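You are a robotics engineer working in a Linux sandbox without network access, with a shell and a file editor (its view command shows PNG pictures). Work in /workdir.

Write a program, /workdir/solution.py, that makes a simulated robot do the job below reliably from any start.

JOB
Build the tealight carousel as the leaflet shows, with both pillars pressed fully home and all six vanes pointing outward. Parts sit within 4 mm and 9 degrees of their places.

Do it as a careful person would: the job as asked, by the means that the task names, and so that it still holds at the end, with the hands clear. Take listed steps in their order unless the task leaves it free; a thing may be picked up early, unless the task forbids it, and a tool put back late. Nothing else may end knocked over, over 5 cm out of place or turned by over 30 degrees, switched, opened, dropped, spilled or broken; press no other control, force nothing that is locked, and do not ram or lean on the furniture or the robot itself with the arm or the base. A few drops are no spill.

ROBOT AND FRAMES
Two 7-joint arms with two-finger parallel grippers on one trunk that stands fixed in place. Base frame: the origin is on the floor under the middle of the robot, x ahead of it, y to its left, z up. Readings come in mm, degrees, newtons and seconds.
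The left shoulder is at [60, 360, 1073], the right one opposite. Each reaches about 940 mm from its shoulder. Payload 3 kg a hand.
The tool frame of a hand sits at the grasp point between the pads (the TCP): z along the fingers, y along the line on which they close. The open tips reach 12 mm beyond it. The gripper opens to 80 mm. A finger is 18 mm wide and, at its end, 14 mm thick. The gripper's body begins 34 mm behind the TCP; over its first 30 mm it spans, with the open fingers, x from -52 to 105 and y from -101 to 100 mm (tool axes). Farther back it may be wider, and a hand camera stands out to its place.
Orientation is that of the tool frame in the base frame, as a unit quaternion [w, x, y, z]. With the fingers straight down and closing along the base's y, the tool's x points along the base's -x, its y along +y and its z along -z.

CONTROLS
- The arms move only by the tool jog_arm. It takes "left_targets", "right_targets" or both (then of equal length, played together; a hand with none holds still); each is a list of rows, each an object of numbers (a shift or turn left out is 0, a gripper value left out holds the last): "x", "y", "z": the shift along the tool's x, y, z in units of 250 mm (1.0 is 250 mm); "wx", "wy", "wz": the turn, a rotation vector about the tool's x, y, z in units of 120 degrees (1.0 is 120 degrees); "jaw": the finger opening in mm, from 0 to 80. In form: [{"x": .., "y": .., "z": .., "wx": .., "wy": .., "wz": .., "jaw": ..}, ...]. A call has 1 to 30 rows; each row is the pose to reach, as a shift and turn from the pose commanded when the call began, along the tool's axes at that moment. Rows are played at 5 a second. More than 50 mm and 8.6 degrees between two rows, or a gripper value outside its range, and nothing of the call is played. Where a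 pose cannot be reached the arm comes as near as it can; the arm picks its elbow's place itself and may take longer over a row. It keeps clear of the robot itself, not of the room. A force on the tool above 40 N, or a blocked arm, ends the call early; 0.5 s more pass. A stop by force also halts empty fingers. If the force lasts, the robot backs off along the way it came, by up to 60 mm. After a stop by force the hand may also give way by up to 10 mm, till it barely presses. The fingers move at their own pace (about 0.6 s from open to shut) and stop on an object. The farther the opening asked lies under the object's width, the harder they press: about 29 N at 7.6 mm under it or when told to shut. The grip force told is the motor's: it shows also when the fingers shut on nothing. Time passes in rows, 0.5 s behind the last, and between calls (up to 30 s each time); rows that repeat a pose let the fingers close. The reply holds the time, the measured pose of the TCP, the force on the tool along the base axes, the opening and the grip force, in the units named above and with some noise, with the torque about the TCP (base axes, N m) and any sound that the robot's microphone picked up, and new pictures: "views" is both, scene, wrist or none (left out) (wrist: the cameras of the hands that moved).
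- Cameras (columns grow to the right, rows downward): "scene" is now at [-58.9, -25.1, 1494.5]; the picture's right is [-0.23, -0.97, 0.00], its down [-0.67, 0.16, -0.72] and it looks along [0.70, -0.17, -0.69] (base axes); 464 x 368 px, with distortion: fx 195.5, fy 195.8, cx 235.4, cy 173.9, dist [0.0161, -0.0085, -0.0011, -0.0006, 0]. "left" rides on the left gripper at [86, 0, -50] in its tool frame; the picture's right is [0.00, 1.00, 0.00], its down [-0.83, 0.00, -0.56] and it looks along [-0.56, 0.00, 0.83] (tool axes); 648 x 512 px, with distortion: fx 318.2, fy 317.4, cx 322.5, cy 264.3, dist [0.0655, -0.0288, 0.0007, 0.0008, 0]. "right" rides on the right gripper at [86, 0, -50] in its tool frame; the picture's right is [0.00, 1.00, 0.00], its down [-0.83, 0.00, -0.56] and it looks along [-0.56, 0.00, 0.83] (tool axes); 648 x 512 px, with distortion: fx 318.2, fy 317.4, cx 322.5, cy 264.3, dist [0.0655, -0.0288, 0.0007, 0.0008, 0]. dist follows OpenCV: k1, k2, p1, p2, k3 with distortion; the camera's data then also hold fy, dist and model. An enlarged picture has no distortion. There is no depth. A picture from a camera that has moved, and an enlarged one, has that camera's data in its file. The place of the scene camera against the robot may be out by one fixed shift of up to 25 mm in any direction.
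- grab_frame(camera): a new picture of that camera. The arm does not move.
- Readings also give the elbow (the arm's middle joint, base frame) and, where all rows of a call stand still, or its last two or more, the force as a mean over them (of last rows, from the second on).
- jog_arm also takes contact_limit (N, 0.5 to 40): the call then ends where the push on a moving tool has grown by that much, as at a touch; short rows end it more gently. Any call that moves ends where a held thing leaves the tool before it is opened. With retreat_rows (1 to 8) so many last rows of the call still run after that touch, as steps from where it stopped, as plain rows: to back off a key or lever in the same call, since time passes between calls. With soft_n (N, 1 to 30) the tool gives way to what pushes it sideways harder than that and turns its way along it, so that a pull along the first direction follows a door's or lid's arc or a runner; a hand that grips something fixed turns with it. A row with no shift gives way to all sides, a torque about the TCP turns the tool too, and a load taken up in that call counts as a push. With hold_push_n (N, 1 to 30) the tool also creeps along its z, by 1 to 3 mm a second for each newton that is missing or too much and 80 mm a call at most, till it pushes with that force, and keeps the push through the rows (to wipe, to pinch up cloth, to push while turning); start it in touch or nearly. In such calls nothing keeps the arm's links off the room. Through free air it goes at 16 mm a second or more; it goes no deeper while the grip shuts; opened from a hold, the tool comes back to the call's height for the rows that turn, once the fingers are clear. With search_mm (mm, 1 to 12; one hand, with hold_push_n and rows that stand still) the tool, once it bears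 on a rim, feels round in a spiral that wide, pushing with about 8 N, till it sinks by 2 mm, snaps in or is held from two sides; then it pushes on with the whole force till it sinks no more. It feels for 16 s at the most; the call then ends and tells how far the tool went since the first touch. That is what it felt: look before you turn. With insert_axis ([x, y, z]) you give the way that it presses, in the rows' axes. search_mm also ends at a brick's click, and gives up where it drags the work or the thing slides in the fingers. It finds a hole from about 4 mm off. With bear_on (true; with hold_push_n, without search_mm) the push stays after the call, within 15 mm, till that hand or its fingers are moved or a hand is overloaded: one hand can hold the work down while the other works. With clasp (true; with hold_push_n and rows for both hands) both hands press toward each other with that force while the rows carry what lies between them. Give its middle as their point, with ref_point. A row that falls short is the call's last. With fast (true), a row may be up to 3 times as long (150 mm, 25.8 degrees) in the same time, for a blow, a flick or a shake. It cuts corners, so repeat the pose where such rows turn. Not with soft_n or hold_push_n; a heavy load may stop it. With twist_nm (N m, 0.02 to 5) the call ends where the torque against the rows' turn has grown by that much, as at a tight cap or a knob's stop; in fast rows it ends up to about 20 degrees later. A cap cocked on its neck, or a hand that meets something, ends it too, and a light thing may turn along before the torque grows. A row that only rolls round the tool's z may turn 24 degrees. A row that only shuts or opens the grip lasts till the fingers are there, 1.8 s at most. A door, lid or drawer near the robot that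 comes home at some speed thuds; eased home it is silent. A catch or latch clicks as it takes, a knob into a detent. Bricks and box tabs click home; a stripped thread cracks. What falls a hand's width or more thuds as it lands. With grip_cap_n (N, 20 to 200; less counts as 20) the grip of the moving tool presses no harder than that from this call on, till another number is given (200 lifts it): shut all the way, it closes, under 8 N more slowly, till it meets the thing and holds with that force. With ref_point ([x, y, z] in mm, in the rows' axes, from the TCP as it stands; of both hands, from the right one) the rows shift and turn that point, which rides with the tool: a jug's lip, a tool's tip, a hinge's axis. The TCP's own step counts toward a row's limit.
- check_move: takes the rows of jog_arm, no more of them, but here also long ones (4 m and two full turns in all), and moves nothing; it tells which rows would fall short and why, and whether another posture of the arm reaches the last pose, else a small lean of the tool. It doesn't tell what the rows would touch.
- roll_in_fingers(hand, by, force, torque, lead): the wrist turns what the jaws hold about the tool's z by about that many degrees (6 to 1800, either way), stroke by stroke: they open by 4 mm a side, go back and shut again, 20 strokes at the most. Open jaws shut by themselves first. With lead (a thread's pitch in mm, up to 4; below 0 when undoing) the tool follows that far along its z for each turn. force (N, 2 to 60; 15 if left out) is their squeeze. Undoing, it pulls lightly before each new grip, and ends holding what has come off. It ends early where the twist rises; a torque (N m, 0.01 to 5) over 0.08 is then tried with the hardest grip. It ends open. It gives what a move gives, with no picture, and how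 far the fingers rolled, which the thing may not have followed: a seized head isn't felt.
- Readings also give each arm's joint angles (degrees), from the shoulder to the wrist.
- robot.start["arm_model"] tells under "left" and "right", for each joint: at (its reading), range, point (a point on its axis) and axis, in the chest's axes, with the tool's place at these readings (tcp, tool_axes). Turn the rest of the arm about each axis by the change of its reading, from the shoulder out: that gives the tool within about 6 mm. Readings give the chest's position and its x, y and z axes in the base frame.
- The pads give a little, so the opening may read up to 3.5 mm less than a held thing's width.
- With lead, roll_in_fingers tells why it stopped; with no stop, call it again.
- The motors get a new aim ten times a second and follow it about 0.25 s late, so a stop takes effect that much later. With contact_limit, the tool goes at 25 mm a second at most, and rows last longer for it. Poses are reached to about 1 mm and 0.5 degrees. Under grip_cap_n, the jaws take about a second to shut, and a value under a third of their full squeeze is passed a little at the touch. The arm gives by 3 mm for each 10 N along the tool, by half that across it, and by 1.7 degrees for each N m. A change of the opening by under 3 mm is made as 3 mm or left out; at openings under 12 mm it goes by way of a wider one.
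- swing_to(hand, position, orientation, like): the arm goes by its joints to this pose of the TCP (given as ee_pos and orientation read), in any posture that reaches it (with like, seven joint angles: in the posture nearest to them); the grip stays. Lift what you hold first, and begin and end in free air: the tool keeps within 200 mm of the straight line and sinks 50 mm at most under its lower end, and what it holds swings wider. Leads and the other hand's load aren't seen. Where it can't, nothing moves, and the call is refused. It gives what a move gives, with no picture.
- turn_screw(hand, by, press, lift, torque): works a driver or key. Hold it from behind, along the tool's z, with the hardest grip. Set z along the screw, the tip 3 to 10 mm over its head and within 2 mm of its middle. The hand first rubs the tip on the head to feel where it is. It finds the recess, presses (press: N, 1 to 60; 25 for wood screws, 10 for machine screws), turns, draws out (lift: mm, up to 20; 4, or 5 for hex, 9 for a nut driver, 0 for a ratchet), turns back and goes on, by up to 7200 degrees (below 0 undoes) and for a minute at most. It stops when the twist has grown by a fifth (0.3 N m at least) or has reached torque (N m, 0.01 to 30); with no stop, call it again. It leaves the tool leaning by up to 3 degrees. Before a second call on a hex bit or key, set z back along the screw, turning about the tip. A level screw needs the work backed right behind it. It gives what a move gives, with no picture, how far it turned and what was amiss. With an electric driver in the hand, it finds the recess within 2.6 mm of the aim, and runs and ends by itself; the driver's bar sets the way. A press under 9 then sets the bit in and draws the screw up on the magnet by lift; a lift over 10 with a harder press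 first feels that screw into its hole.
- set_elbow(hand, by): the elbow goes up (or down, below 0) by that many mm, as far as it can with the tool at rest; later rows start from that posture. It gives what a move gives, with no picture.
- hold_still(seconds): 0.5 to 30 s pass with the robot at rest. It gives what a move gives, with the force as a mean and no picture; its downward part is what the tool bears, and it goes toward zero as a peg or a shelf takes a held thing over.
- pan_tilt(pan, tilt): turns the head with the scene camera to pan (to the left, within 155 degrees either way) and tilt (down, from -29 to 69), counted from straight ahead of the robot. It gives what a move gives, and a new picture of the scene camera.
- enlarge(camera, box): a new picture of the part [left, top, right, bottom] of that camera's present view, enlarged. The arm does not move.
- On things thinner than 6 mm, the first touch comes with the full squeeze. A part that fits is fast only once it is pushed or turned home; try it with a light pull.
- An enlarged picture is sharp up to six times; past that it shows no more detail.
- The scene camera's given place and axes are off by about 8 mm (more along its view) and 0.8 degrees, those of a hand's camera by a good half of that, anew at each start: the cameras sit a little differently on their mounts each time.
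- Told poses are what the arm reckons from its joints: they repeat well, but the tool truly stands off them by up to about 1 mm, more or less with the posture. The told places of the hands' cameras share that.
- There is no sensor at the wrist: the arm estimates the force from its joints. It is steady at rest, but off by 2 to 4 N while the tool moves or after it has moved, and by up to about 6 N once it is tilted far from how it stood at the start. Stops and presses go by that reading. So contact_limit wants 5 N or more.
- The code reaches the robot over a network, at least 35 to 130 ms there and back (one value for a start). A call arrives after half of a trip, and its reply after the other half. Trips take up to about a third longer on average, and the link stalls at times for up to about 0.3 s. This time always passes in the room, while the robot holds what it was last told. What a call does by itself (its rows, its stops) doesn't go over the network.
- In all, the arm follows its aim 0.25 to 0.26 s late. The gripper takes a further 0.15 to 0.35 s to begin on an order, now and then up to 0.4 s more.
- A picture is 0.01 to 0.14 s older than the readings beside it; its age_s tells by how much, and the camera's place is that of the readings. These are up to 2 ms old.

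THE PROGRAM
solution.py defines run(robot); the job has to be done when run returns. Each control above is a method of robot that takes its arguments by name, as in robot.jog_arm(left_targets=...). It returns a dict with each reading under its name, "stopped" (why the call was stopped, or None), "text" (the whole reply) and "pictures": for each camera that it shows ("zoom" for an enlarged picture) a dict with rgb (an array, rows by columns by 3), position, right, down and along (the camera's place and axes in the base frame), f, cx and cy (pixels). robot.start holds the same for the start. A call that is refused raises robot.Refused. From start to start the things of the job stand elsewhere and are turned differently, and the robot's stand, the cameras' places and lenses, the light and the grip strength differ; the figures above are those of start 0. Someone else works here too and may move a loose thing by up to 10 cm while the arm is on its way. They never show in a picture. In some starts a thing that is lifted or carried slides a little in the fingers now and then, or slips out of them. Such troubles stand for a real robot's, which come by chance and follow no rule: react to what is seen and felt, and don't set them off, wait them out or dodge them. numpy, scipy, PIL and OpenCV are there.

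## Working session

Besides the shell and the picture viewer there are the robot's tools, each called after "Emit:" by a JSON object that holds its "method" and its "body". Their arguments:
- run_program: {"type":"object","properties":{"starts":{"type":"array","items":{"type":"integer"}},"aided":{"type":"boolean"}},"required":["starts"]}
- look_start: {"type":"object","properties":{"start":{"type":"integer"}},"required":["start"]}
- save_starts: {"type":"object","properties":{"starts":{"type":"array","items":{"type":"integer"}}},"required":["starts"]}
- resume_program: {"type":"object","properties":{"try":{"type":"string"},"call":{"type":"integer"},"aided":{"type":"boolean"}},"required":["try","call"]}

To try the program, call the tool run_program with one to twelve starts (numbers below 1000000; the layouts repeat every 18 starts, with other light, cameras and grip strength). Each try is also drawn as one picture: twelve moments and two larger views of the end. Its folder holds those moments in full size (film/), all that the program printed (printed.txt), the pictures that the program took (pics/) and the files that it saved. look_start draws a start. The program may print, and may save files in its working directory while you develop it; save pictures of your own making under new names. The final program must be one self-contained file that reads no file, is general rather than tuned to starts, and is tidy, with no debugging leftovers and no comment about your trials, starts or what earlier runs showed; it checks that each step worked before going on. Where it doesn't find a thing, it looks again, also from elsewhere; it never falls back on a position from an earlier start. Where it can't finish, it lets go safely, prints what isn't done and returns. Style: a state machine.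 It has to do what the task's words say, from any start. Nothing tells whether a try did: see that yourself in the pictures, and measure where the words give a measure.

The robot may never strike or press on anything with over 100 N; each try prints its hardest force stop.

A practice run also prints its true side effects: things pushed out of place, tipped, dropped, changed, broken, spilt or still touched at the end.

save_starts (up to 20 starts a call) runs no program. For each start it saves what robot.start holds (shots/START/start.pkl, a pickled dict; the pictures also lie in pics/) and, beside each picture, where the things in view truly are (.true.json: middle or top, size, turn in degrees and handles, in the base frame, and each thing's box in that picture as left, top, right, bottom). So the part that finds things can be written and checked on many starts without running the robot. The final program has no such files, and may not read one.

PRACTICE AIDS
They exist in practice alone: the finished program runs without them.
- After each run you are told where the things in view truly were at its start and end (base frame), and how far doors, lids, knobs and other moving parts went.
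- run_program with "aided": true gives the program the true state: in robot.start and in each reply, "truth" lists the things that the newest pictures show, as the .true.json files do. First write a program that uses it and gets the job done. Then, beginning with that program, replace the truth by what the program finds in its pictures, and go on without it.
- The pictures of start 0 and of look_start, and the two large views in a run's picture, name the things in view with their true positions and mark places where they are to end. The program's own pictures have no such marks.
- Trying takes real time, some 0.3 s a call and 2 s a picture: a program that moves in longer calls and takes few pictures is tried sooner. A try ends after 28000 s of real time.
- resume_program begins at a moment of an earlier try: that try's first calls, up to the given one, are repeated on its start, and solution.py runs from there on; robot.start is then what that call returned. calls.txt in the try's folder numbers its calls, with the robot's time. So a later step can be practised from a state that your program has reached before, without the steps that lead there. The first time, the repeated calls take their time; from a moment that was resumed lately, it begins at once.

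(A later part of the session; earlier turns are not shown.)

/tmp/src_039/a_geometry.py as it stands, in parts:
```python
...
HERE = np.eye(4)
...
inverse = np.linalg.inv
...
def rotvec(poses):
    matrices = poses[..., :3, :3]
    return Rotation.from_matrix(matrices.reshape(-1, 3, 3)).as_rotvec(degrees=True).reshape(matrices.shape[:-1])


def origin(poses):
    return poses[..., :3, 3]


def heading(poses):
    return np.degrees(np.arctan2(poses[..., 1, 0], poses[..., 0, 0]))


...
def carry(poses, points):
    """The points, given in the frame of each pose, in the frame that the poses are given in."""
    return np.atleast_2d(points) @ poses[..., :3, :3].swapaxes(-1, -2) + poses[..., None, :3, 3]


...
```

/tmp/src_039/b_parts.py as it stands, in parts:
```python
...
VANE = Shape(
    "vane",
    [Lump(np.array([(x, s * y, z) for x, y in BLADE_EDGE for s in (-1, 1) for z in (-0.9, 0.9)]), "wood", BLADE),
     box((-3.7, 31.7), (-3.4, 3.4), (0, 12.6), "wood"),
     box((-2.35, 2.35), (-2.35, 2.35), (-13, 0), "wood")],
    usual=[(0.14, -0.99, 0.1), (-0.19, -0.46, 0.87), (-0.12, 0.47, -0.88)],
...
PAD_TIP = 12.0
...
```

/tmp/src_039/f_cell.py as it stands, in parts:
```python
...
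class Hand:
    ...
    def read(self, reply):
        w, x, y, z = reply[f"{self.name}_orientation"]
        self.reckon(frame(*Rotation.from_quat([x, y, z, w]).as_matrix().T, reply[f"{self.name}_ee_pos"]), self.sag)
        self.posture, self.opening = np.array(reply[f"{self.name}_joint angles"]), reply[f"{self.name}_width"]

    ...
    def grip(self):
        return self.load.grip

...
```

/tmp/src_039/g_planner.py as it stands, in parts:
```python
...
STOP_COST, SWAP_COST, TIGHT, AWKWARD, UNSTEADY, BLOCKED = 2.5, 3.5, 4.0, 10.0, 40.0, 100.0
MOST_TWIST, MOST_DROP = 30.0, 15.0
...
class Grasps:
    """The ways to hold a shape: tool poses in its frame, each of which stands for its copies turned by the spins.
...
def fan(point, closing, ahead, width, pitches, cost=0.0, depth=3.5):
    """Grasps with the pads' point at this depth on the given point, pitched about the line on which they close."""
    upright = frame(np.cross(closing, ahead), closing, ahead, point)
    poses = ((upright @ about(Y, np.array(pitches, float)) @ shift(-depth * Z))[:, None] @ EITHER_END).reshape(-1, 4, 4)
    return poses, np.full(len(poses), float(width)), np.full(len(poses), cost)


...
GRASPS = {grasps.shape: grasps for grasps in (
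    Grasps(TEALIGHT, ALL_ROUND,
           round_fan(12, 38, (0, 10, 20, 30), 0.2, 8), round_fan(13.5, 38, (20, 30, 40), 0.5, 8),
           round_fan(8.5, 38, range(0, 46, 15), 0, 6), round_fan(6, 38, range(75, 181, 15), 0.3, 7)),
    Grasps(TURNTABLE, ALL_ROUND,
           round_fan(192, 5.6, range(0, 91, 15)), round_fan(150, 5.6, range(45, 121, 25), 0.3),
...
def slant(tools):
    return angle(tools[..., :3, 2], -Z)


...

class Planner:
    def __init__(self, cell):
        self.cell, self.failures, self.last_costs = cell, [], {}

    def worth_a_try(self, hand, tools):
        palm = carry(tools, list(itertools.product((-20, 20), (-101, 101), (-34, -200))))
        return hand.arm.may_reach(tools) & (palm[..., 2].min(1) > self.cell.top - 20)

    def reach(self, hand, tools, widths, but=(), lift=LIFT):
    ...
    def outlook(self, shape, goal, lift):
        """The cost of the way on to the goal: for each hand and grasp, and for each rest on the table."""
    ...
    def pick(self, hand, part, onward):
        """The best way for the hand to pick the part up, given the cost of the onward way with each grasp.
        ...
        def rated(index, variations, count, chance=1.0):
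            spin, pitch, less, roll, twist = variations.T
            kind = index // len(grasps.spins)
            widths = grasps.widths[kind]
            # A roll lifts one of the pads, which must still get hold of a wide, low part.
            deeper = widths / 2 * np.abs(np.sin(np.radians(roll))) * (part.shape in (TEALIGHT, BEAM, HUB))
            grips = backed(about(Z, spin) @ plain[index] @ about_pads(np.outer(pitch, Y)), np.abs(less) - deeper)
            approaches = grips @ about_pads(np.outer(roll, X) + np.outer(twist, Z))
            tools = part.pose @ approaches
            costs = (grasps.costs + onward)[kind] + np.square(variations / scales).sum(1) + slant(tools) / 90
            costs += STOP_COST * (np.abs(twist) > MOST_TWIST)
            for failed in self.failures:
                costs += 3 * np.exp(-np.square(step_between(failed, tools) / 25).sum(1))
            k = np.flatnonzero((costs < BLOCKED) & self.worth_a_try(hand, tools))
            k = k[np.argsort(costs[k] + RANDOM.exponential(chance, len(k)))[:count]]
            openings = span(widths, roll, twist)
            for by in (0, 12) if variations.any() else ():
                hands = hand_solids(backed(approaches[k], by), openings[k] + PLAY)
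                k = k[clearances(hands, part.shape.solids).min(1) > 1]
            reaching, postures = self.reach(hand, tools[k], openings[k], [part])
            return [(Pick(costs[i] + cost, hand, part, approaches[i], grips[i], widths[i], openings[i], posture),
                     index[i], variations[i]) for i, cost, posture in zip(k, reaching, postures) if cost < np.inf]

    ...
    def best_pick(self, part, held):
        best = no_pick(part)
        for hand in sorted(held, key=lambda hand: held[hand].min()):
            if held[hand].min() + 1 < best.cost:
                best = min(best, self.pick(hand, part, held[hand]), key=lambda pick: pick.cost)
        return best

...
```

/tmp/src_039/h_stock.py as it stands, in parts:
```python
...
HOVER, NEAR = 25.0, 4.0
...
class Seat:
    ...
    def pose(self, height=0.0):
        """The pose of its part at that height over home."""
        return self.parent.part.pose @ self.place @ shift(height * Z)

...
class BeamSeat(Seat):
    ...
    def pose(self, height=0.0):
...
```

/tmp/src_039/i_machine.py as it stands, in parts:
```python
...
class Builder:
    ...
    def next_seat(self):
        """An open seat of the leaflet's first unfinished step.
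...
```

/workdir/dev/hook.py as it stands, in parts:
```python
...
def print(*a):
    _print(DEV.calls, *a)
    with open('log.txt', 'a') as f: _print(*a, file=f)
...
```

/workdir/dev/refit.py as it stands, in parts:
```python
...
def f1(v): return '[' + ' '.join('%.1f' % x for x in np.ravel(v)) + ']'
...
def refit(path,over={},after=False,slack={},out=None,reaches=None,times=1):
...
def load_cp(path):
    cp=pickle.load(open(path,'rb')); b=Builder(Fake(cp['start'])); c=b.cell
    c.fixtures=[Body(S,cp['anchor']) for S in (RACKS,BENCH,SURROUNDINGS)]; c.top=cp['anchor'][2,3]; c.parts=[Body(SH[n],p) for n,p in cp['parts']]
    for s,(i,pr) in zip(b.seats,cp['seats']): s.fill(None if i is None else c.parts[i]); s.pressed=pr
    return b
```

```bash
cd /workdir && cat > solution.py <<'E'
import numpy as np, cv2
def run(robot):
    s = robot.start
    print({k: s[k] for k in s if k.startswith('right')})
    ims = []
    def shot(txt):
        p = robot.enlarge(camera='right', box=[174, 170, 474, 407])['pictures']['zoom']
        im = cv2.resize(p['rgb'][::-1, ::-1, ::-1].astype('u1'), (400, 316)).copy()
        cv2.putText(im, txt, (4, 18), 0, 0.6, (0, 255, 255), 1); ims.append(im)
    shot('start %.1f' % s['right_width'])
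    for w in (50, 46, 42, 38, 34, 30, 26.5, 22.7):
        r = robot.jog_arm(right_targets=[{'jaw': w}] * 4)
        print(w, r['right_width'], r['right_gripper_force'], r['right_ft_force'], r['stopped'])
        shot('%.1f F %.0f' % (r['right_width'], r['right_gripper_force']))
    r = robot.jog_arm(right_targets=[{'jaw': 35}] * 4); shot('open')
    ims += [ims[0] * 0] * (-len(ims) % 4)
    cv2.imwrite('steps.png', np.vstack([np.hstack(ims[i:i + 4]) for i in range(0, len(ims), 4)]))
E
grep -n "def open_and_leave" -A14 src/i_machine.py; grep -n "def close_on" -A22 src/i_machine.py
```

```text
372:    def open_and_leave(self, hand):
373-        self.cell.set_jaws(hand, min(hand.opening + PLAY, 80))
374-        self.cell.slide(hand, backed(hand.tool), 8.0)
375-
376-    def look_at(self, hand, part):
377-        if not self.sees(hand, part, RESTING):
378-            self.cell.parts.remove(part)
379-            raise Mishap(f"the {part.shape.name} is not where it was")
380-
381-    def sees(self, hand, part, slack, *helpers, least=SEEN):
382-        """Measures the part, and tells whether the pictures bear its pose out."""
383-        support = self.stock.measure({part: slack}, [hand, *helpers], around(part.centre, part.shape.radius + 12))
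384-        return support[part] > least
385-
386-    def sees_load(self, hand, slack=IN_FINGERS):
362:    def close_on(self, hand, part, approach, width):
363-        self.cell.slide_freely(hand, part.pose @ approach, 5.0, contact_limit=TOUCH)
364-        self.cell.set_jaws(hand, 0)
365-        if not width - 4.5 < hand.opening < width + 3:
366-            raise Mishap(f"the {hand.name} fingers stand at {hand.opening:.1f} mm, not on the {part.shape.name}")
367-
368-    def let_go(self, hand):
369-        hand.drop()
370-        self.open_and_leave(hand)
371-
372-    def open_and_leave(self, hand):
373-        self.cell.set_jaws(hand, min(hand.opening + PLAY, 80))
374-        self.cell.slide(hand, backed(hand.tool), 8.0)
375-
376-    def look_at(self, hand, part):
377-        if not self.sees(hand, part, RESTING):
378-            self.cell.parts.remove(part)
379-            raise Mishap(f"the {part.shape.name} is not where it was")
380-
381-    def sees(self, hand, part, slack, *helpers, least=SEEN):
382-        """Measures the part, and tells whether the pictures bear its pose out."""
383-        support = self.stock.measure({part: slack}, [hand, *helpers], around(part.centre, part.shape.radius + 12))
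384-        return support[part] > least
```

Emit:
{"method": "resume_program", "body": {"try": "039_start97", "call": 582}}

```text
start 97: the program ran to its end; ended at 919 s after 19 calls; force stops 0; side effects: none; picture: runs/040_start97/film.png
truly, at the start (base frame, mm): carousel base middle [814.0, -245.0, 755.0], turned -90.0 degrees; scented tealight middle [761.0, -99.0, 748.0], turned -173.0 degrees; scented tealight middle [645.0, -286.0, 748.0], turned 131.0 degrees; scented tealight middle [818.0, 60.0, 748.0], turned -51.0 degrees; scented tealight middle [669.0, -102.0, 748.0], turned -79.0 degrees; finial middle [637.0, -607.0, 753.0], turned 48.0 degrees; fir tree middle [627.0, 123.0, 772.0], turned -30.0 degrees; finial middle [631.0, -362.0, 753.0], turned 157.0 degrees; fir tree middle [716.0, 50.0, 772.0], turned 122.0 degrees; turntable middle [865.0, -25.0, 848.0], turned -90.0 degrees; cross beam middle [580.0, -223.0, 745.0], turned -87.0 degrees; rotor hub middle [609.0, -12.0, 760.0], turned -111.0 degrees; vane middle [620.0, -453.0, 764.0], turned -90.0 degrees; vane middle [672.0, -453.0, 764.0], turned -90.0 degrees; vane middle [724.0, -453.0, 764.0], turned -90.0 degrees; vane middle [774.0, -522.0, 750.0], turned -109.0 degrees
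truly, at the end (base frame, mm): carousel base middle [814.0, -245.0, 755.0], turned -90.0 degrees; scented tealight middle [875.0, -205.0, 772.0], turned 131.0 degrees; scented tealight middle [753.0, -204.0, 772.0], turned 118.0 degrees; scented tealight middle [752.0, -284.0, 772.0], turned 13.0 degrees; scented tealight middle [875.0, -285.0, 772.0], turned -163.0 degrees; fir tree middle [844.0, -244.0, 802.0], turned 25.0 degrees; fir tree middle [784.0, -244.0, 802.0], turned 124.0 degrees; turntable middle [814.0, -244.0, 849.0], turned 90.0 degrees; cross beam middle [815.0, -244.0, 897.0], turned -90.0 degrees; rotor hub middle [815.0, -244.0, 958.0], turned -150.0 degrees; vane middle [620.0, -453.0, 764.0], turned -90.0 degrees; vane middle [672.0, -453.0, 764.0], turned -90.0 degrees; vane middle [724.0, -453.0, 764.0], turned -90.0 degrees; vane middle [774.0, -522.0, 750.0], turned -109.0 degrees; vane middle [828.0, -453.0, 764.0], turned -90.0 degrees; vane middle [908.0, -574.0, 750.0], turned -18.0 degrees
{'right_ee_pos': [867.2, -557.3, 756.6], 'right_orientation': [0.046, 0.934, -0.309, 0.172], 'right_ft_force': [-0.6, 0.0, 0.6], 'right_torque': [0.07, 0.08, -0.07], 'right_width': 58.0, 'right_gripper_force': 0.0, 'right_joint angles': [-13.9, 72.0, 1.3, 55.6, -14.5, 33.9, -146.3], 'right_elbow': [377.1, -435.9, 1091.9], "right joints allow a turn about the tool's z of": [290.0, -70.0]}
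50 50.2 0.1 [-0.6, 0.0, 0.6] None
46 46.1 0.0 [-0.8, -0.6, 0.8] None
42 42.0 0.1 [-0.9, -1.1, 0.9] None
38 38.0 0.1 [0.8, -0.9, 2.8] None
34 34.2 0.2 [-0.1, -2.6, 3.2] None
30 30.2 0.0 [-0.1, -1.4, 2.5] None
26.5 26.4 0.6 [-0.5, -0.6, 3.7] None
22.7 22.3 0.3 [-1.5, -0.9, 3.0] None
```

View /workdir/runs/040_start97/steps.png

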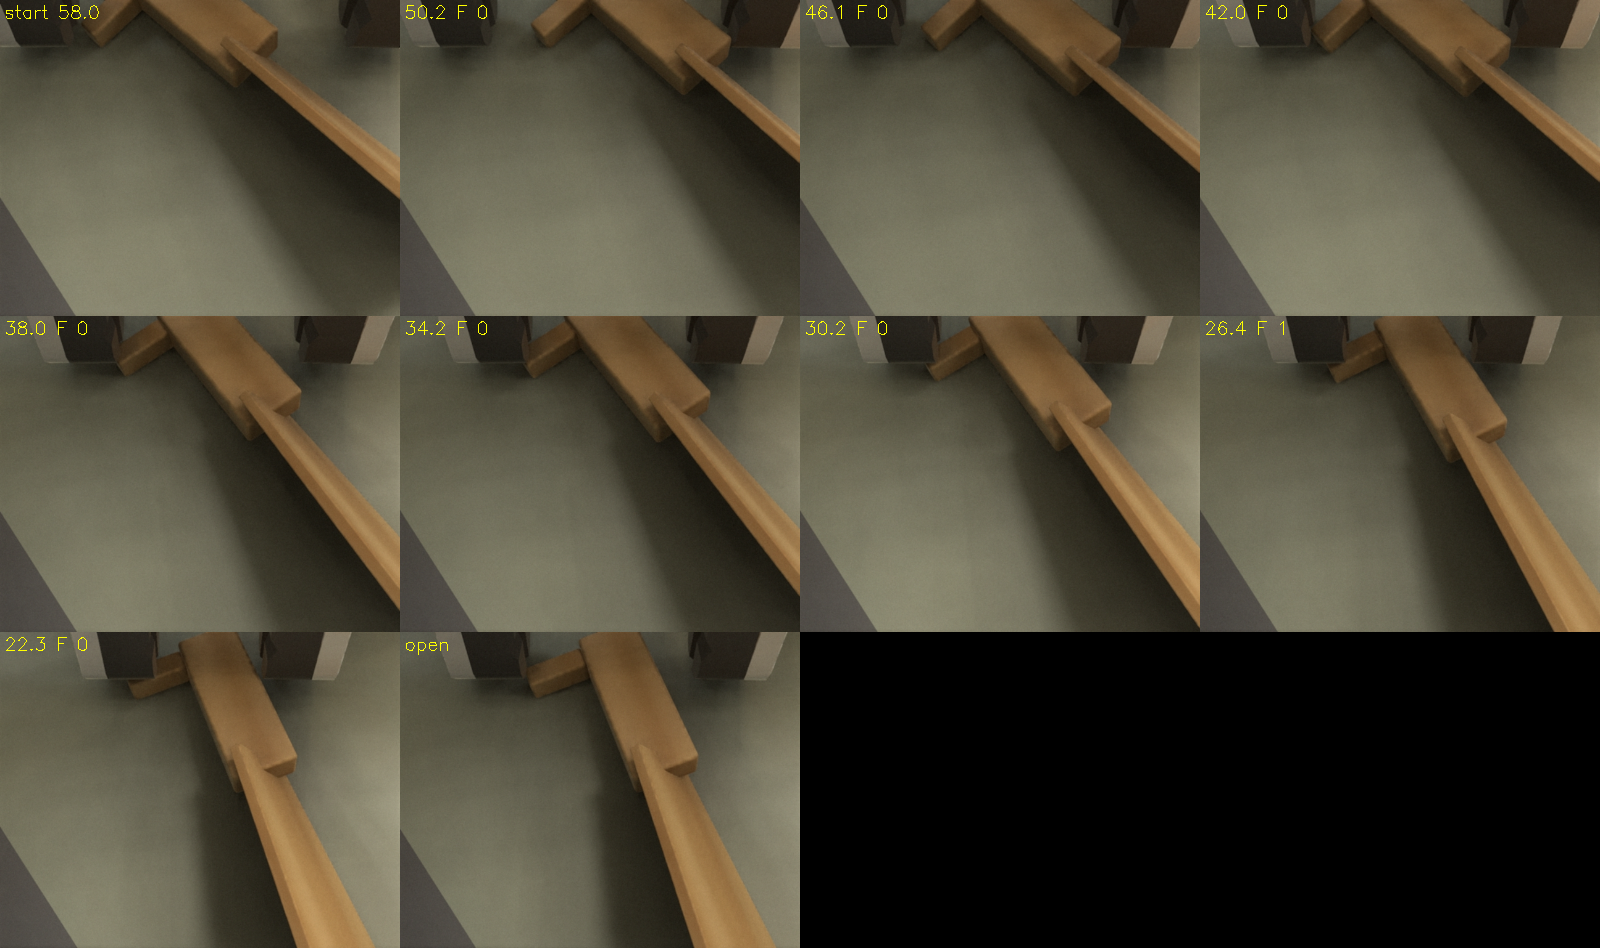

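```bash
cd /workdir && sed -i 's/for w in (50, 46, 42, 38, 34, 30, 26.5, 22.7):/for w in (22.7,):/' solution.py
```

```text
(no output)
```

Emit:
{"method": "resume_program", "body": {"try": "039_start97", "call": 582}}

```text
start 97: the program ran to its end; ended at 908 s after 5 calls; force stops 0; side effects: none; picture: runs/041_start97/film.png
truly, at the start (base frame, mm): carousel base middle [814.0, -245.0, 755.0], turned -90.0 degrees; scented tealight middle [761.0, -99.0, 748.0], turned -173.0 degrees; scented tealight middle [645.0, -286.0, 748.0], turned 131.0 degrees; scented tealight middle [818.0, 60.0, 748.0], turned -51.0 degrees; scented tealight middle [669.0, -102.0, 748.0], turned -79.0 degrees; finial middle [637.0, -607.0, 753.0], turned 48.0 degrees; fir tree middle [627.0, 123.0, 772.0], turned -30.0 degrees; finial middle [631.0, -362.0, 753.0], turned 157.0 degrees; fir tree middle [716.0, 50.0, 772.0], turned 122.0 degrees; turntable middle [865.0, -25.0, 848.0], turned -90.0 degrees; cross beam middle [580.0, -223.0, 745.0], turned -87.0 degrees; rotor hub middle [609.0, -12.0, 760.0], turned -111.0 degrees; vane middle [620.0, -453.0, 764.0], turned -90.0 degrees; vane middle [672.0, -453.0, 764.0], turned -90.0 degrees; vane middle [724.0, -453.0, 764.0], turned -90.0 degrees; vane middle [774.0, -522.0, 750.0], turned -109.0 degrees
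truly, at the end (base frame, mm): carousel base middle [814.0, -245.0, 755.0], turned -90.0 degrees; scented tealight middle [875.0, -205.0, 772.0], turned 131.0 degrees; scented tealight middle [753.0, -204.0, 772.0], turned 118.0 degrees; scented tealight middle [752.0, -284.0, 772.0], turned 13.0 degrees; scented tealight middle [875.0, -285.0, 772.0], turned -163.0 degrees; finial middle [815.0, -172.0, 915.0], turned -145.0 degrees; fir tree middle [844.0, -244.0, 802.0], turned 25.0 degrees; finial middle [814.0, -316.0, 915.0], turned -175.0 degrees; fir tree middle [784.0, -244.0, 802.0], turned 124.0 degrees; turntable middle [814.0, -244.0, 849.0], turned 90.0 degrees; cross beam middle [815.0, -244.0, 897.0], turned -90.0 degrees; rotor hub middle [815.0, -244.0, 958.0], turned -150.0 degrees; vane middle [620.0, -453.0, 764.0], turned -90.0 degrees; vane middle [672.0, -453.0, 764.0], turned -90.0 degrees; vane middle [724.0, -453.0, 764.0], turned -90.0 degrees; vane middle [774.0, -522.0, 750.0], turned -109.0 degrees
{'right_ee_pos': [867.2, -557.3, 756.6], 'right_orientation': [0.046, 0.934, -0.309, 0.172], 'right_ft_force': [-0.6, 0.0, 0.6], 'right_torque': [0.07, 0.08, -0.07], 'right_width': 58.0, 'right_gripper_force': 0.0, 'right_joint angles': [-13.9, 72.0, 1.3, 55.6, -14.5, 33.9, -146.3], 'right_elbow': [377.1, -435.9, 1091.9], "right joints allow a turn about the tool's z of": [290.0, -70.0]}
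22.7 23.2 0.1 [-2.0, -1.7, 1.0] None
```

View /workdir/runs/041_start97/steps.png

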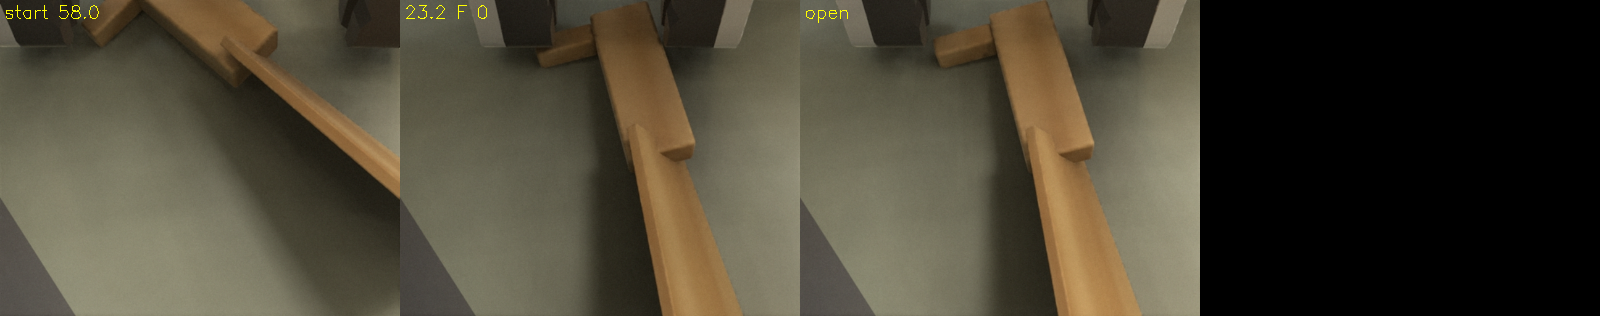

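```bash
cd /workdir && cat > solution.py <<'E'
import numpy as np, cv2
def run(robot):
    s = robot.start
    print({k: s[k] for k in s if k.startswith('right') and ('width' in k or 'force' in k or 'pos' in k)})
    p = robot.enlarge(camera='right', box=[124, 90, 524, 406])['pictures']['zoom']
    cv2.imwrite('steps.png', cv2.resize(p['rgb'][::-1, ::-1, ::-1].astype('u1'), (400, 316)))
E
```

```text
(no output)
```

Emit:
{"method": "resume_program", "body": {"try": "039_start97", "call": 583}}

```text
start 97: the program ran to its end; ended at 906 s after 1 calls; force stops 0; side effects: none; picture: runs/042_start97/film.png
truly, at the start (base frame, mm): carousel base middle [814.0, -245.0, 755.0], turned -90.0 degrees; scented tealight middle [761.0, -99.0, 748.0], turned -173.0 degrees; scented tealight middle [645.0, -286.0, 748.0], turned 131.0 degrees; scented tealight middle [818.0, 60.0, 748.0], turned -51.0 degrees; scented tealight middle [669.0, -102.0, 748.0], turned -79.0 degrees; finial middle [637.0, -607.0, 753.0], turned 48.0 degrees; fir tree middle [627.0, 123.0, 772.0], turned -30.0 degrees; finial middle [631.0, -362.0, 753.0], turned 157.0 degrees; fir tree middle [716.0, 50.0, 772.0], turned 122.0 degrees; turntable middle [865.0, -25.0, 848.0], turned -90.0 degrees; cross beam middle [580.0, -223.0, 745.0], turned -87.0 degrees; rotor hub middle [609.0, -12.0, 760.0], turned -111.0 degrees; vane middle [620.0, -453.0, 764.0], turned -90.0 degrees; vane middle [672.0, -453.0, 764.0], turned -90.0 degrees; vane middle [724.0, -453.0, 764.0], turned -90.0 degrees; vane middle [774.0, -522.0, 750.0], turned -109.0 degrees
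truly, at the end (base frame, mm): carousel base middle [814.0, -245.0, 755.0], turned -90.0 degrees; scented tealight middle [875.0, -205.0, 772.0], turned 131.0 degrees; scented tealight middle [753.0, -204.0, 772.0], turned 118.0 degrees; scented tealight middle [752.0, -284.0, 772.0], turned 13.0 degrees; scented tealight middle [875.0, -285.0, 772.0], turned -163.0 degrees; finial middle [815.0, -172.0, 915.0], turned -145.0 degrees; fir tree middle [844.0, -244.0, 802.0], turned 25.0 degrees; finial middle [814.0, -316.0, 915.0], turned -175.0 degrees; fir tree middle [784.0, -244.0, 802.0], turned 124.0 degrees; turntable middle [814.0, -244.0, 849.0], turned 90.0 degrees; cross beam middle [815.0, -244.0, 897.0], turned -90.0 degrees; rotor hub middle [815.0, -244.0, 958.0], turned -150.0 degrees; vane middle [620.0, -453.0, 764.0], turned -90.0 degrees; vane middle [672.0, -453.0, 764.0], turned -90.0 degrees; vane middle [724.0, -453.0, 764.0], turned -90.0 degrees; vane middle [774.0, -522.0, 750.0], turned -109.0 degrees
{'right_ee_pos': [867.0, -557.3, 756.9], 'right_ft_force': [-0.5, -0.2, 0.5], 'right_mean force': [-0.54, -0.18, 0.68], 'right_width': 23.2, 'right_gripper_force': 0.0}
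```

View /workdir/runs/042_start97/steps.png

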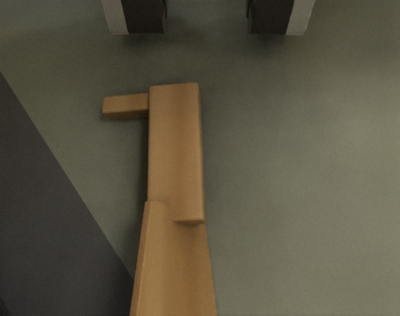

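```bash
cd /workdir && cp /tmp/final_039.py solution.py && cat dev/dry.py && cat dev/par.sh && nproc && ls runs/037_start79/cp*.pkl | tr '\n' ' ' && grep -l "SQUARE" runs/03[5-8]*/log.txt | while read f; do echo $f $(grep -B2 SQUARE $f | grep APPROACH | cut -c1-130); done
```

```text
# the real Builder on stored layouts, with a kinematic stand-in for the robot and perfect sight
import glob,pickle,sys,time,os
for _f in sorted(glob.glob('/workdir/src/*.py')): exec(compile(open(_f).read(),_f,'exec'))
if 'PRE' in os.environ: exec(open(os.environ['PRE']).read())
SH={S.name:S for S in list(KIT)+[RACKS]}; OUT=[]; G={}
MOV=['pad','fing','root']*2+['palm','nub','link7','pilot','cam','stalk','upper','elbow','fore','fore2','wr','wr2']+['load']*9
def desc(tool): return '(%d,%d,%d|%d°)'%(*origin(tool),angle(tool[:3,2],-Z))
class R:
    Refused=KeyError
    def __init__(s,st): s.start=st
def setp(h,q,tool=None):
    h.posture=q; h.reckon(h.arm.forward(q) if tool is None else tool,HERE)
def swing(c,h,stops):
    for q in stops: setp(h,q[-1]); G['legs']+=1
def jog(c,h,tools,**k):
    q=h.posture; qs=[]
    if 'hold_push_n' in k: tools=shift(-1.5*Z)@tools
    for t in tools:
        q2,ok=h.arm.solve(t[None],q[None],4); q=q2[0]; qs.append(q)
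        if length(origin(h.arm.forward(q))-origin(t))>3: OUT.append('!%s:short%.0f %s %s'%(G['state'],length(origin(h.arm.forward(q))-origin(t)),desc(t),q.round())); break
    b=G['b']; p=b.plan; skip=[getattr(p,'part',None),G.get('last')]; o=c.other(h)
    bodies=c.at_rest(*skip); names=[x.shape.name for x in bodies for l in x.shape.lumps]; S=h.solids(np.array(qs),h.opening)
    ot=joined([x.solids for x in bodies]+[o.solids(o.posture,o.opening)]); names+=['other']*30
    g=clearances(S,ot)
    if g.min()<0.5:
        i,j=np.unravel_index(g.argmin(),g.shape); m=clearances(Solids(ot.poses[None,j:j+1],ot.halves[j:j+1],ot.roundings[j:j+1]),Solids(S.poses[i],S.halves,S.roundings))[0].argmin()
        OUT.append('!%s:%s-%s%.1f'%(G['state'],MOV[m],names[j],g.min()))
    setp(h,q,tools[-1])
def set_jaws(c,h,w):
    h.opening=w or G['w']
_np=Planner.next_pick
def np_(*a): p=_np(*a); G['vs']=p.cost; return p
Planner.next_pick=np_
_close=Builder.close_on
def close_on(b,h,part,a,w): G['w']=w; _close(b,h,part,a,w); G['w']=0
Builder.close_on=close_on
def survey(st):
    c=st.cell
    if not c.fixtures:
        lay=pickle.load(open(f"dev/lay{G['s']}.pkl",'rb')); a=origin(lay[0][1]).copy(); a[0]=795; a[2]=740
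        c.fixtures=[Body(S,shift(a)) for S in (RACKS,BENCH,SURROUNDINGS)]; c.top=740; c.parts=[Body(SH[n],p) for n,p in lay[1:]]; st.assign([])
    for name,place,yaw,lean in FIRST_LOOKS[1:]:
        h=getattr(c,name); q=c.clear_posture(h,shift(place)@DOWNWARD)
        if q is not None: c.try_travel(h,q)
Cell.follow=swing; Cell.jog=jog; Cell.set_jaws=set_jaws; Stock.survey=survey; Stock.register=lambda st,h,*p:0; Stock.measure=lambda st,loose,*a,**k:{b:1.0 for b in loose}
def wrap(name):
    f=getattr(Builder,name)
    def g(b):
        G['state']=name; p=b.plan; t=time.time()
        if name=='approach':
            OUT.append('\n  '*int(p.cost>4)+'|%s:%s%.1f'%(p.part.shape.name[:2],p.hand.name[0].upper(),p.cost)+(desc(p.part.pose@p.approach)+'pt%d w%d r%d t%d'%(angle(p.part.pose[:3,2],Z),p.width,*rotvec(inverse(p.grip)@p.approach)[::2]) if p.cost>2.5 else '')); G['last']=p.part
        if name in('put_down','hand_over') or name=='insert' and p.cost>2.5: OUT.append('%s%.1f'%(name[:4],p.cost))
        if name=='drag': OUT.append('(vs %.1f)'%G['vs']); OUT.append('\n  |DRAG %s %s%.1f %s pull %s'%(p.touch.part.shape.name,p.touch.hand.name[0],p.cost,desc(p.touch.part.pose@p.touch.approach),p.pull.round())); G['last']=p.touch.part
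        if name=='spin': OUT.append('spin'); G['last']=b.spin_needed()[0].part
        if name=='press': G['last']=b.seat.part
        if name=='recover' and b.mishaps>2: return None
        if name=='square_up': OUT.append('SQ'); tl=p.part.pose@p.approach; yaw=rotvec(tl@inverse(p.grip)@inverse(p.part.pose))[2]; c=shift(origin(tl))
        try: r=f(b)
        except Mishap: raise
        except Exception:
            import traceback; traceback.print_exc(); raise
        if name=='drag': b.cell.parts.append(p.touch.part); p.touch.part.pose=shift(p.pull)@p.touch.part.pose
        if name=='square_up': b.cell.parts.append(p.part); p.part.pose=c@about(Z,yaw-12*np.sign(yaw))@inverse(c)@p.part.pose
        if time.time()-t>10: OUT.append('[%s %ds]'%(name,time.time()-t))
        return r
    g.__name__=name; setattr(Builder,name,g)
for n in 'survey choose single_out drag square_up approach grasp route put_down hand_over insert release press spin recover finish'.split(): wrap(n)
_print=print
def print(*a,**k): OUT.append('<%s>'%' '.join(map(str,a)))
import re
for s in map(int,sys.argv[1:]):
    OUT.clear(); G.update(s=s,legs=0); T0=time.time(); b=G['b']=Builder(R(pickle.load(open(f'shots/{s}/start.pkl','rb')))); b.run()
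    _print(s,'%ds legs%d'%(time.time()-T0,G['legs']),re.sub(r'\|\w\w:R[012]\.\d (?=\||\n|<)','',' '.join(OUT)),flush=True)
#!/bin/bash
# par.sh script "args A" "args B"
export OMP_NUM_THREADS=1 OPENBLAS_NUM_THREADS=1; cd /workdir
python3 $1 $2 > dev/a.log 2>&1 & python3 $1 $3 > dev/b.log 2>&1; wait; cat dev/a.log dev/b.log | sed 's/np.float..//g' | cut -c1-${W:-900}
2
runs/037_start79/cp031.pkl runs/037_start79/cp054.pkl runs/037_start79/cp087.pkl runs/037_start79/cp122.pkl runs/037_start79/cp153.pkl runs/037_start79/cp189.pkl runs/037_start79/cp220.pkl runs/037_start79/cp259.pkl runs/037_start79/cp272.pkl runs/037_start79/cp306.pkl runs/037_start79/cp342.pkl runs/037_start79/cp353.pkl runs/037_start79/cp385.pkl runs/037_start79/cp397.pkl runs/037_start79/cp447.pkl runs/037_start79/cp485.pkl runs/037_start79/cp514.pkl runs/037_start79/cp529.pkl runs/037_start79/cp560.pkl runs/037_start79/cp609.pkl runs/037_start79/cp674.pkl runs/037_start79/cp745.pkl runs/037_start79/cp782.pkl runs/037_start79/cp812.pkl runs/037_start79/cp844.pkl runs/037_start79/cp877.pkl runs/037_start79/cp909.pkl runs/037_start79/cp922.pkl runs/037_start79/cp956.pkl runs/035_start58/log.txt
runs/035_start61/log.txt 566 862s APPROACH right vane cost 18.6 at [869.4 -558.5 755.3] tilt 20 w 12.8 skew [-22.0 0.0 39.0] part tilt 84
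runs/035_start64/log.txt 637 959s APPROACH right vane cost 18.3 at [893.4 -559.5 757.0] tilt 35 w 1.8 skew [10.2 0.0 47.3] part tilt 82
runs/035_start65/log.txt
runs/037_start70/log.txt 568 881s APPROACH right vane cost 23.0 at [924.6 -543.1 759.4] tilt 38 w 1.8 skew [-1.7 0.0 -56.8] part tilt 81
runs/037_start79/log.txt 560 883s APPROACH right vane cost 18.3 at [867.0 -556.4 755.0] tilt 15 w 12.8 skew [-18.8 0.0 41.3] part tilt 83
runs/038_start82/log.txt 639 1042s APPROACH right vane cost 17.9 at [893.0 -558.8 757.6] tilt 35 w 1.8 skew [10.5 0.0 47.3] part tilt 82
runs/038_start83/log.txt
runs/038_start88/log.txt
```

```bash
cd /workdir && cat > dev/pre_peg.py <<'E'
import inspect,textwrap
PEG_TIP=np.array([0,0,-13.0])
def wedges_peg(approaches, widths):
    x, y, z = carry(inverse(approaches), PEG_TIP)[:, 0].T
    return (np.abs(x) < 12) & (np.abs(y) > widths / 2 + 5) & (z < PAD_TIP + 5)
_src=open('/workdir/src/g_planner.py').read()
_src=_src.replace("            costs += STOP_COST * (np.abs(twist) > MOST_TWIST)\n","            costs += STOP_COST * (np.abs(twist) > MOST_TWIST) + %s * (part.shape is VANE) * wedges_peg(approaches, widths)\n"%os.environ.get('PEG','0'))
exec(_src[_src.index('class Planner:'):])
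E
cat > dev/t96.py <<'E'
import os
exec(open('/workdir/dev/refit.py').read())
exec(open('/workdir/dev/pre_peg.py').read())
import time
for path in sys.argv[1:]:
    b=load_cp(path); c=b.cell; P=b.planner; seat=b.next_seat(); held,lying=P.outlook(VANE,seat.pose(),seat.depth+HOVER)
    for v in [p for p in c.parts if p.shape is VANE and not p.seat and p.pose[1,3]<-530]:
      for _ in range(3):
        p=P.best_pick(v,held); t=v.pose@p.approach
        if p.cost<np.inf: print(path,f1(origin(v.pose)),'yaw %.0f'%heading(v.pose),'cost %.1f'%p.cost,f1(origin(t)),'tilt %.0f w %.1f'%(slant(t),p.width),'skew',f1(rotvec(inverse(p.grip)@p.approach)),'x %.0f'%p.grip[0,3],'peg',f1(carry(inverse(p.approach),PEG_TIP)),flush=True)
E
PEG=0 python3 dev/t96.py runs/037_start79/cp560.pkl > dev/a.log & PEG=30 python3 dev/t96.py runs/037_start79/cp560.pkl runs/035_start61/cp566.pkl > dev/b.log; wait; cat dev/a.log dev/b.log
```

```text
runs/037_start79/cp560.pkl [851.7 -565.7 744.6] yaw 7 cost 18.3 [866.5 -556.1 755.2] tilt 19 w 12.8 skew [-22.0 -0.0 39.5] x 16 peg [-1.1 25.7 12.6]
runs/037_start79/cp560.pkl [851.7 -565.7 744.6] yaw 7 cost 18.2 [867.0 -556.3 755.0] tilt 15 w 12.8 skew [18.9 -0.0 41.4] x 16 peg [0.5 -25.9 12.3]
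runs/037_start79/cp560.pkl [851.7 -565.7 744.6] yaw 7 cost 18.2 [866.7 -556.3 755.2] tilt 17 w 12.8 skew [-19.7 -0.0 40.7] x 16 peg [-0.6 25.8 12.2]
runs/037_start79/cp560.pkl [851.7 -565.7 744.6] yaw 7 cost 48.2 [866.9 -556.4 755.3] tilt 15 w 12.8 skew [18.7 0.0 41.6] x 16 peg [0.4 -25.8 12.5]
runs/037_start79/cp560.pkl [851.7 -565.7 744.6] yaw 7 cost 20.5 [866.7 -556.4 757.9] tilt 15 w 12.8 skew [-22.0 -0.0 36.9] x 16 peg [-3.1 24.1 17.2]
runs/037_start79/cp560.pkl [851.7 -565.7 744.6] yaw 7 cost 48.2 [866.8 -556.3 755.3] tilt 16 w 12.8 skew [19.6 -0.0 41.1] x 16 peg [0.5 -25.8 12.5]
runs/035_start61/cp566.pkl [855.1 -568.3 744.0] yaw 7 cost 48.9 [869.9 -558.6 755.3] tilt 17 w 12.8 skew [20.3 -0.0 39.9] x 16 peg [1.2 -25.5 13.4]
runs/035_start61/cp566.pkl [855.1 -568.3 744.0] yaw 7 cost 48.8 [869.9 -558.7 755.1] tilt 17 w 12.8 skew [20.0 -0.0 40.3] x 16 peg [1.0 -25.6 13.0]
runs/035_start61/cp566.pkl [855.1 -568.3 744.0] yaw 7 cost 48.6 [869.7 -558.4 754.9] tilt 19 w 12.8 skew [-22.0 0.0 39.7] x 16 peg [-1.0 25.7 12.9]
```

```bash
cd /workdir && cat > dev/t97.py <<'E'
import os
exec(open('/workdir/dev/refit.py').read())
exec(open('/workdir/dev/pre_peg.py').read())
for path in sys.argv[1:]:
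  for X0 in (24,30,36,42,50):
    g=GRASPS[VANE]=Grasps(VANE,HERE[None],*(fan((X0, 0.5 * side, 6.4), Z, -side * Y, 12.8, range(-45, 46, 15), 0.1, 7.5) for side in (1, -1)))
    b=load_cp(path); c=b.cell; P=b.planner; held={h:np.zeros(len(g.poses)) for h in c.hands}
    for v in [p for p in c.parts if p.shape is VANE and not p.seat and p.pose[1,3]<-530]:
      for _ in range(3):
        p=P.pick(c.right,v,held[c.right]); 
        if p.cost<np.inf: t=v.pose@p.approach; print(X0,len(g.poses),f1(origin(v.pose)),'yaw %.0f'%heading(v.pose),'cost %.1f'%p.cost,f1(origin(t)),'tilt %.0f w %.1f'%(slant(t),p.width),'skew',f1(rotvec(inverse(p.grip)@p.approach)),'x %.0f'%p.grip[0,3],'peg',f1(carry(inverse(p.approach),PEG_TIP)),flush=True)
        else: print(X0,len(g.poses),'none')
E
PEG=0 python3 dev/t97.py runs/037_start79/cp560.pkl > dev/a.log & PEG=0 python3 dev/t97.py runs/035_start61/cp566.pkl > dev/b.log; wait; cat dev/a.log dev/b.log
```

```text
24 24 [851.7 -565.7 744.6] yaw 7 cost 10.4 [872.2 -555.5 757.4] tilt 18 w 12.8 skew [-22.0 -0.0 32.0] x 22 peg [-9.8 28.0 14.5]
24 24 [851.7 -565.7 744.6] yaw 7 cost 10.4 [872.4 -555.5 757.2] tilt 18 w 12.8 skew [-22.0 -0.0 32.1] x 22 peg [-9.8 28.0 14.5]
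24 24 [851.7 -565.7 744.6] yaw 7 cost 10.4 [872.4 -555.5 757.2] tilt 18 w 12.8 skew [-22.0 0.0 32.5] x 22 peg [-9.6 28.1 14.6]
30 24 [851.7 -565.7 744.6] yaw 7 cost 9.2 [878.0 -554.8 756.4] tilt 21 w 12.8 skew [-20.7 -0.0 33.2] x 28 peg [-13.0 33.0 9.2]
30 24 [851.7 -565.7 744.6] yaw 7 cost 9.1 [877.9 -554.6 756.1] tilt 23 w 12.8 skew [-21.6 0.0 31.0] x 28 peg [-14.0 32.7 8.8]
30 24 [851.7 -565.7 744.6] yaw 7 cost 9.2 [877.7 -554.7 756.7] tilt 23 w 12.8 skew [-22.0 -0.0 31.7] x 27 peg [-13.7 32.6 9.6]
36 24 [851.7 -565.7 744.6] yaw 7 cost 6.4 [883.8 -553.9 757.0] tilt 22 w 12.8 skew [-22.0 0.0 28.5] x 34 peg [-20.5 35.1 8.4]
36 24 [851.7 -565.7 744.6] yaw 7 cost 6.3 [883.4 -553.9 756.7] tilt 26 w 12.8 skew [-22.0 0.0 28.5] x 33 peg [-19.4 35.8 5.7]
36 24 [851.7 -565.7 744.6] yaw 7 cost 6.4 [883.2 -554.0 757.3] tilt 26 w 12.8 skew [-22.0 -0.0 28.5] x 33 peg [-19.6 35.5 6.7]
42 24 [851.7 -565.7 744.6] yaw 7 cost 6.1 [888.6 -553.3 757.5] tilt 28 w 12.8 skew [-22.0 -0.0 26.5] x 39 peg [-24.6 38.4 2.7]
42 24 [851.7 -565.7 744.6] yaw 7 cost 6.1 [888.9 -553.2 757.3] tilt 28 w 12.8 skew [-22.0 -0.0 27.2] x 39 peg [-24.3 38.7 2.9]
42 24 [851.7 -565.7 744.6] yaw 7 cost 6.2 [889.6 -553.2 757.5] tilt 24 w 12.8 skew [-21.9 0.0 26.5] x 40 peg [-26.3 37.8 5.9]
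50 24 [851.7 -565.7 744.6] yaw 7 cost 5.7 [896.5 -552.3 758.1] tilt 30 w 12.8 skew [-22.0 -0.0 24.1] x 47 peg [-32.1 41.7 -1.0]
50 24 [851.7 -565.7 744.6] yaw 7 cost 5.8 [896.3 -552.3 758.2] tilt 31 w 12.8 skew [-22.0 0.0 23.8] x 46 peg [-31.8 41.6 -1.8]
50 24 [851.7 -565.7 744.6] yaw 7 cost 5.7 [896.1 -552.3 757.8] tilt 33 w 12.8 skew [-22.0 0.0 23.5] x 46 peg [-31.1 41.8 -3.8]
24 24 [855.1 -568.3 744.0] yaw 7 cost 11.8 [875.3 -558.0 757.8] tilt 18 w 12.8 skew [-21.8 -0.0 37.9] x 22 peg [-6.9 28.6 15.3]
24 24 [855.1 -568.3 744.0] yaw 7 cost 11.8 [875.5 -557.9 757.5] tilt 17 w 12.8 skew [-22.0 -0.0 37.9] x 22 peg [-6.9 28.6 15.4]
24 24 [855.1 -568.3 744.0] yaw 7 cost 11.8 [875.2 -558.0 757.8] tilt 18 w 12.8 skew [22.0 0.0 36.8] x 22 peg [7.4 -28.5 15.3]
30 24 [855.1 -568.3 744.0] yaw 7 cost 10.7 [881.2 -557.0 757.6] tilt 19 w 12.8 skew [-22.0 0.0 35.2] x 28 peg [-12.6 32.5 13.2]
30 24 [855.1 -568.3 744.0] yaw 7 cost 10.7 [881.1 -557.1 757.6] tilt 19 w 12.8 skew [-22.0 0.0 35.9] x 28 peg [-12.2 32.7 13.0]
30 24 [855.1 -568.3 744.0] yaw 7 cost 10.7 [881.0 -557.1 757.8] tilt 20 w 12.8 skew [-22.0 0.0 35.4] x 28 peg [-12.4 32.5 13.1]
36 24 [855.1 -568.3 744.0] yaw 7 cost 9.5 [887.0 -556.1 756.8] tilt 23 w 12.8 skew [-22.0 -0.0 32.5] x 34 peg [-17.9 36.6 8.4]
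36 24 [855.1 -568.3 744.0] yaw 7 cost 9.5 [887.0 -556.1 756.7] tilt 23 w 12.8 skew [-22.0 -0.0 33.4] x 34 peg [-17.3 36.9 8.1]
36 24 [855.1 -568.3 744.0] yaw 7 cost 9.5 [886.9 -556.1 756.6] tilt 24 w 12.8 skew [-22.0 0.0 32.8] x 34 peg [-17.4 36.9 7.4]
42 24 [855.1 -568.3 744.0] yaw 7 cost 9.4 [892.4 -555.4 757.4] tilt 26 w 12.8 skew [-22.0 -0.0 31.5] x 39 peg [-22.1 40.3 4.5]
42 24 [855.1 -568.3 744.0] yaw 7 cost 9.4 [892.3 -555.4 757.6] tilt 26 w 12.8 skew [-22.0 -0.0 31.7] x 39 peg [-22.0 40.3 4.7]
42 24 [855.1 -568.3 744.0] yaw 7 cost 9.5 [892.6 -555.4 757.7] tilt 24 w 12.8 skew [-22.0 0.0 33.0] x 39 peg [-21.8 40.5 6.4]
50 24 [855.1 -568.3 744.0] yaw 7 cost 6.9 [899.0 -554.5 758.7] tilt 31 w 12.8 skew [-22.0 0.0 29.3] x 46 peg [-27.6 44.4 -1.4]
50 24 [855.1 -568.3 744.0] yaw 7 cost 6.6 [899.9 -554.3 758.3] tilt 28 w 12.8 skew [-22.0 0.0 28.9] x 47 peg [-29.5 44.0 1.1]
50 24 [855.1 -568.3 744.0] yaw 7 cost 6.7 [899.7 -554.4 758.6] tilt 28 w 12.8 skew [-22.0 0.0 29.0] x 47 peg [-29.4 43.9 1.3]
```

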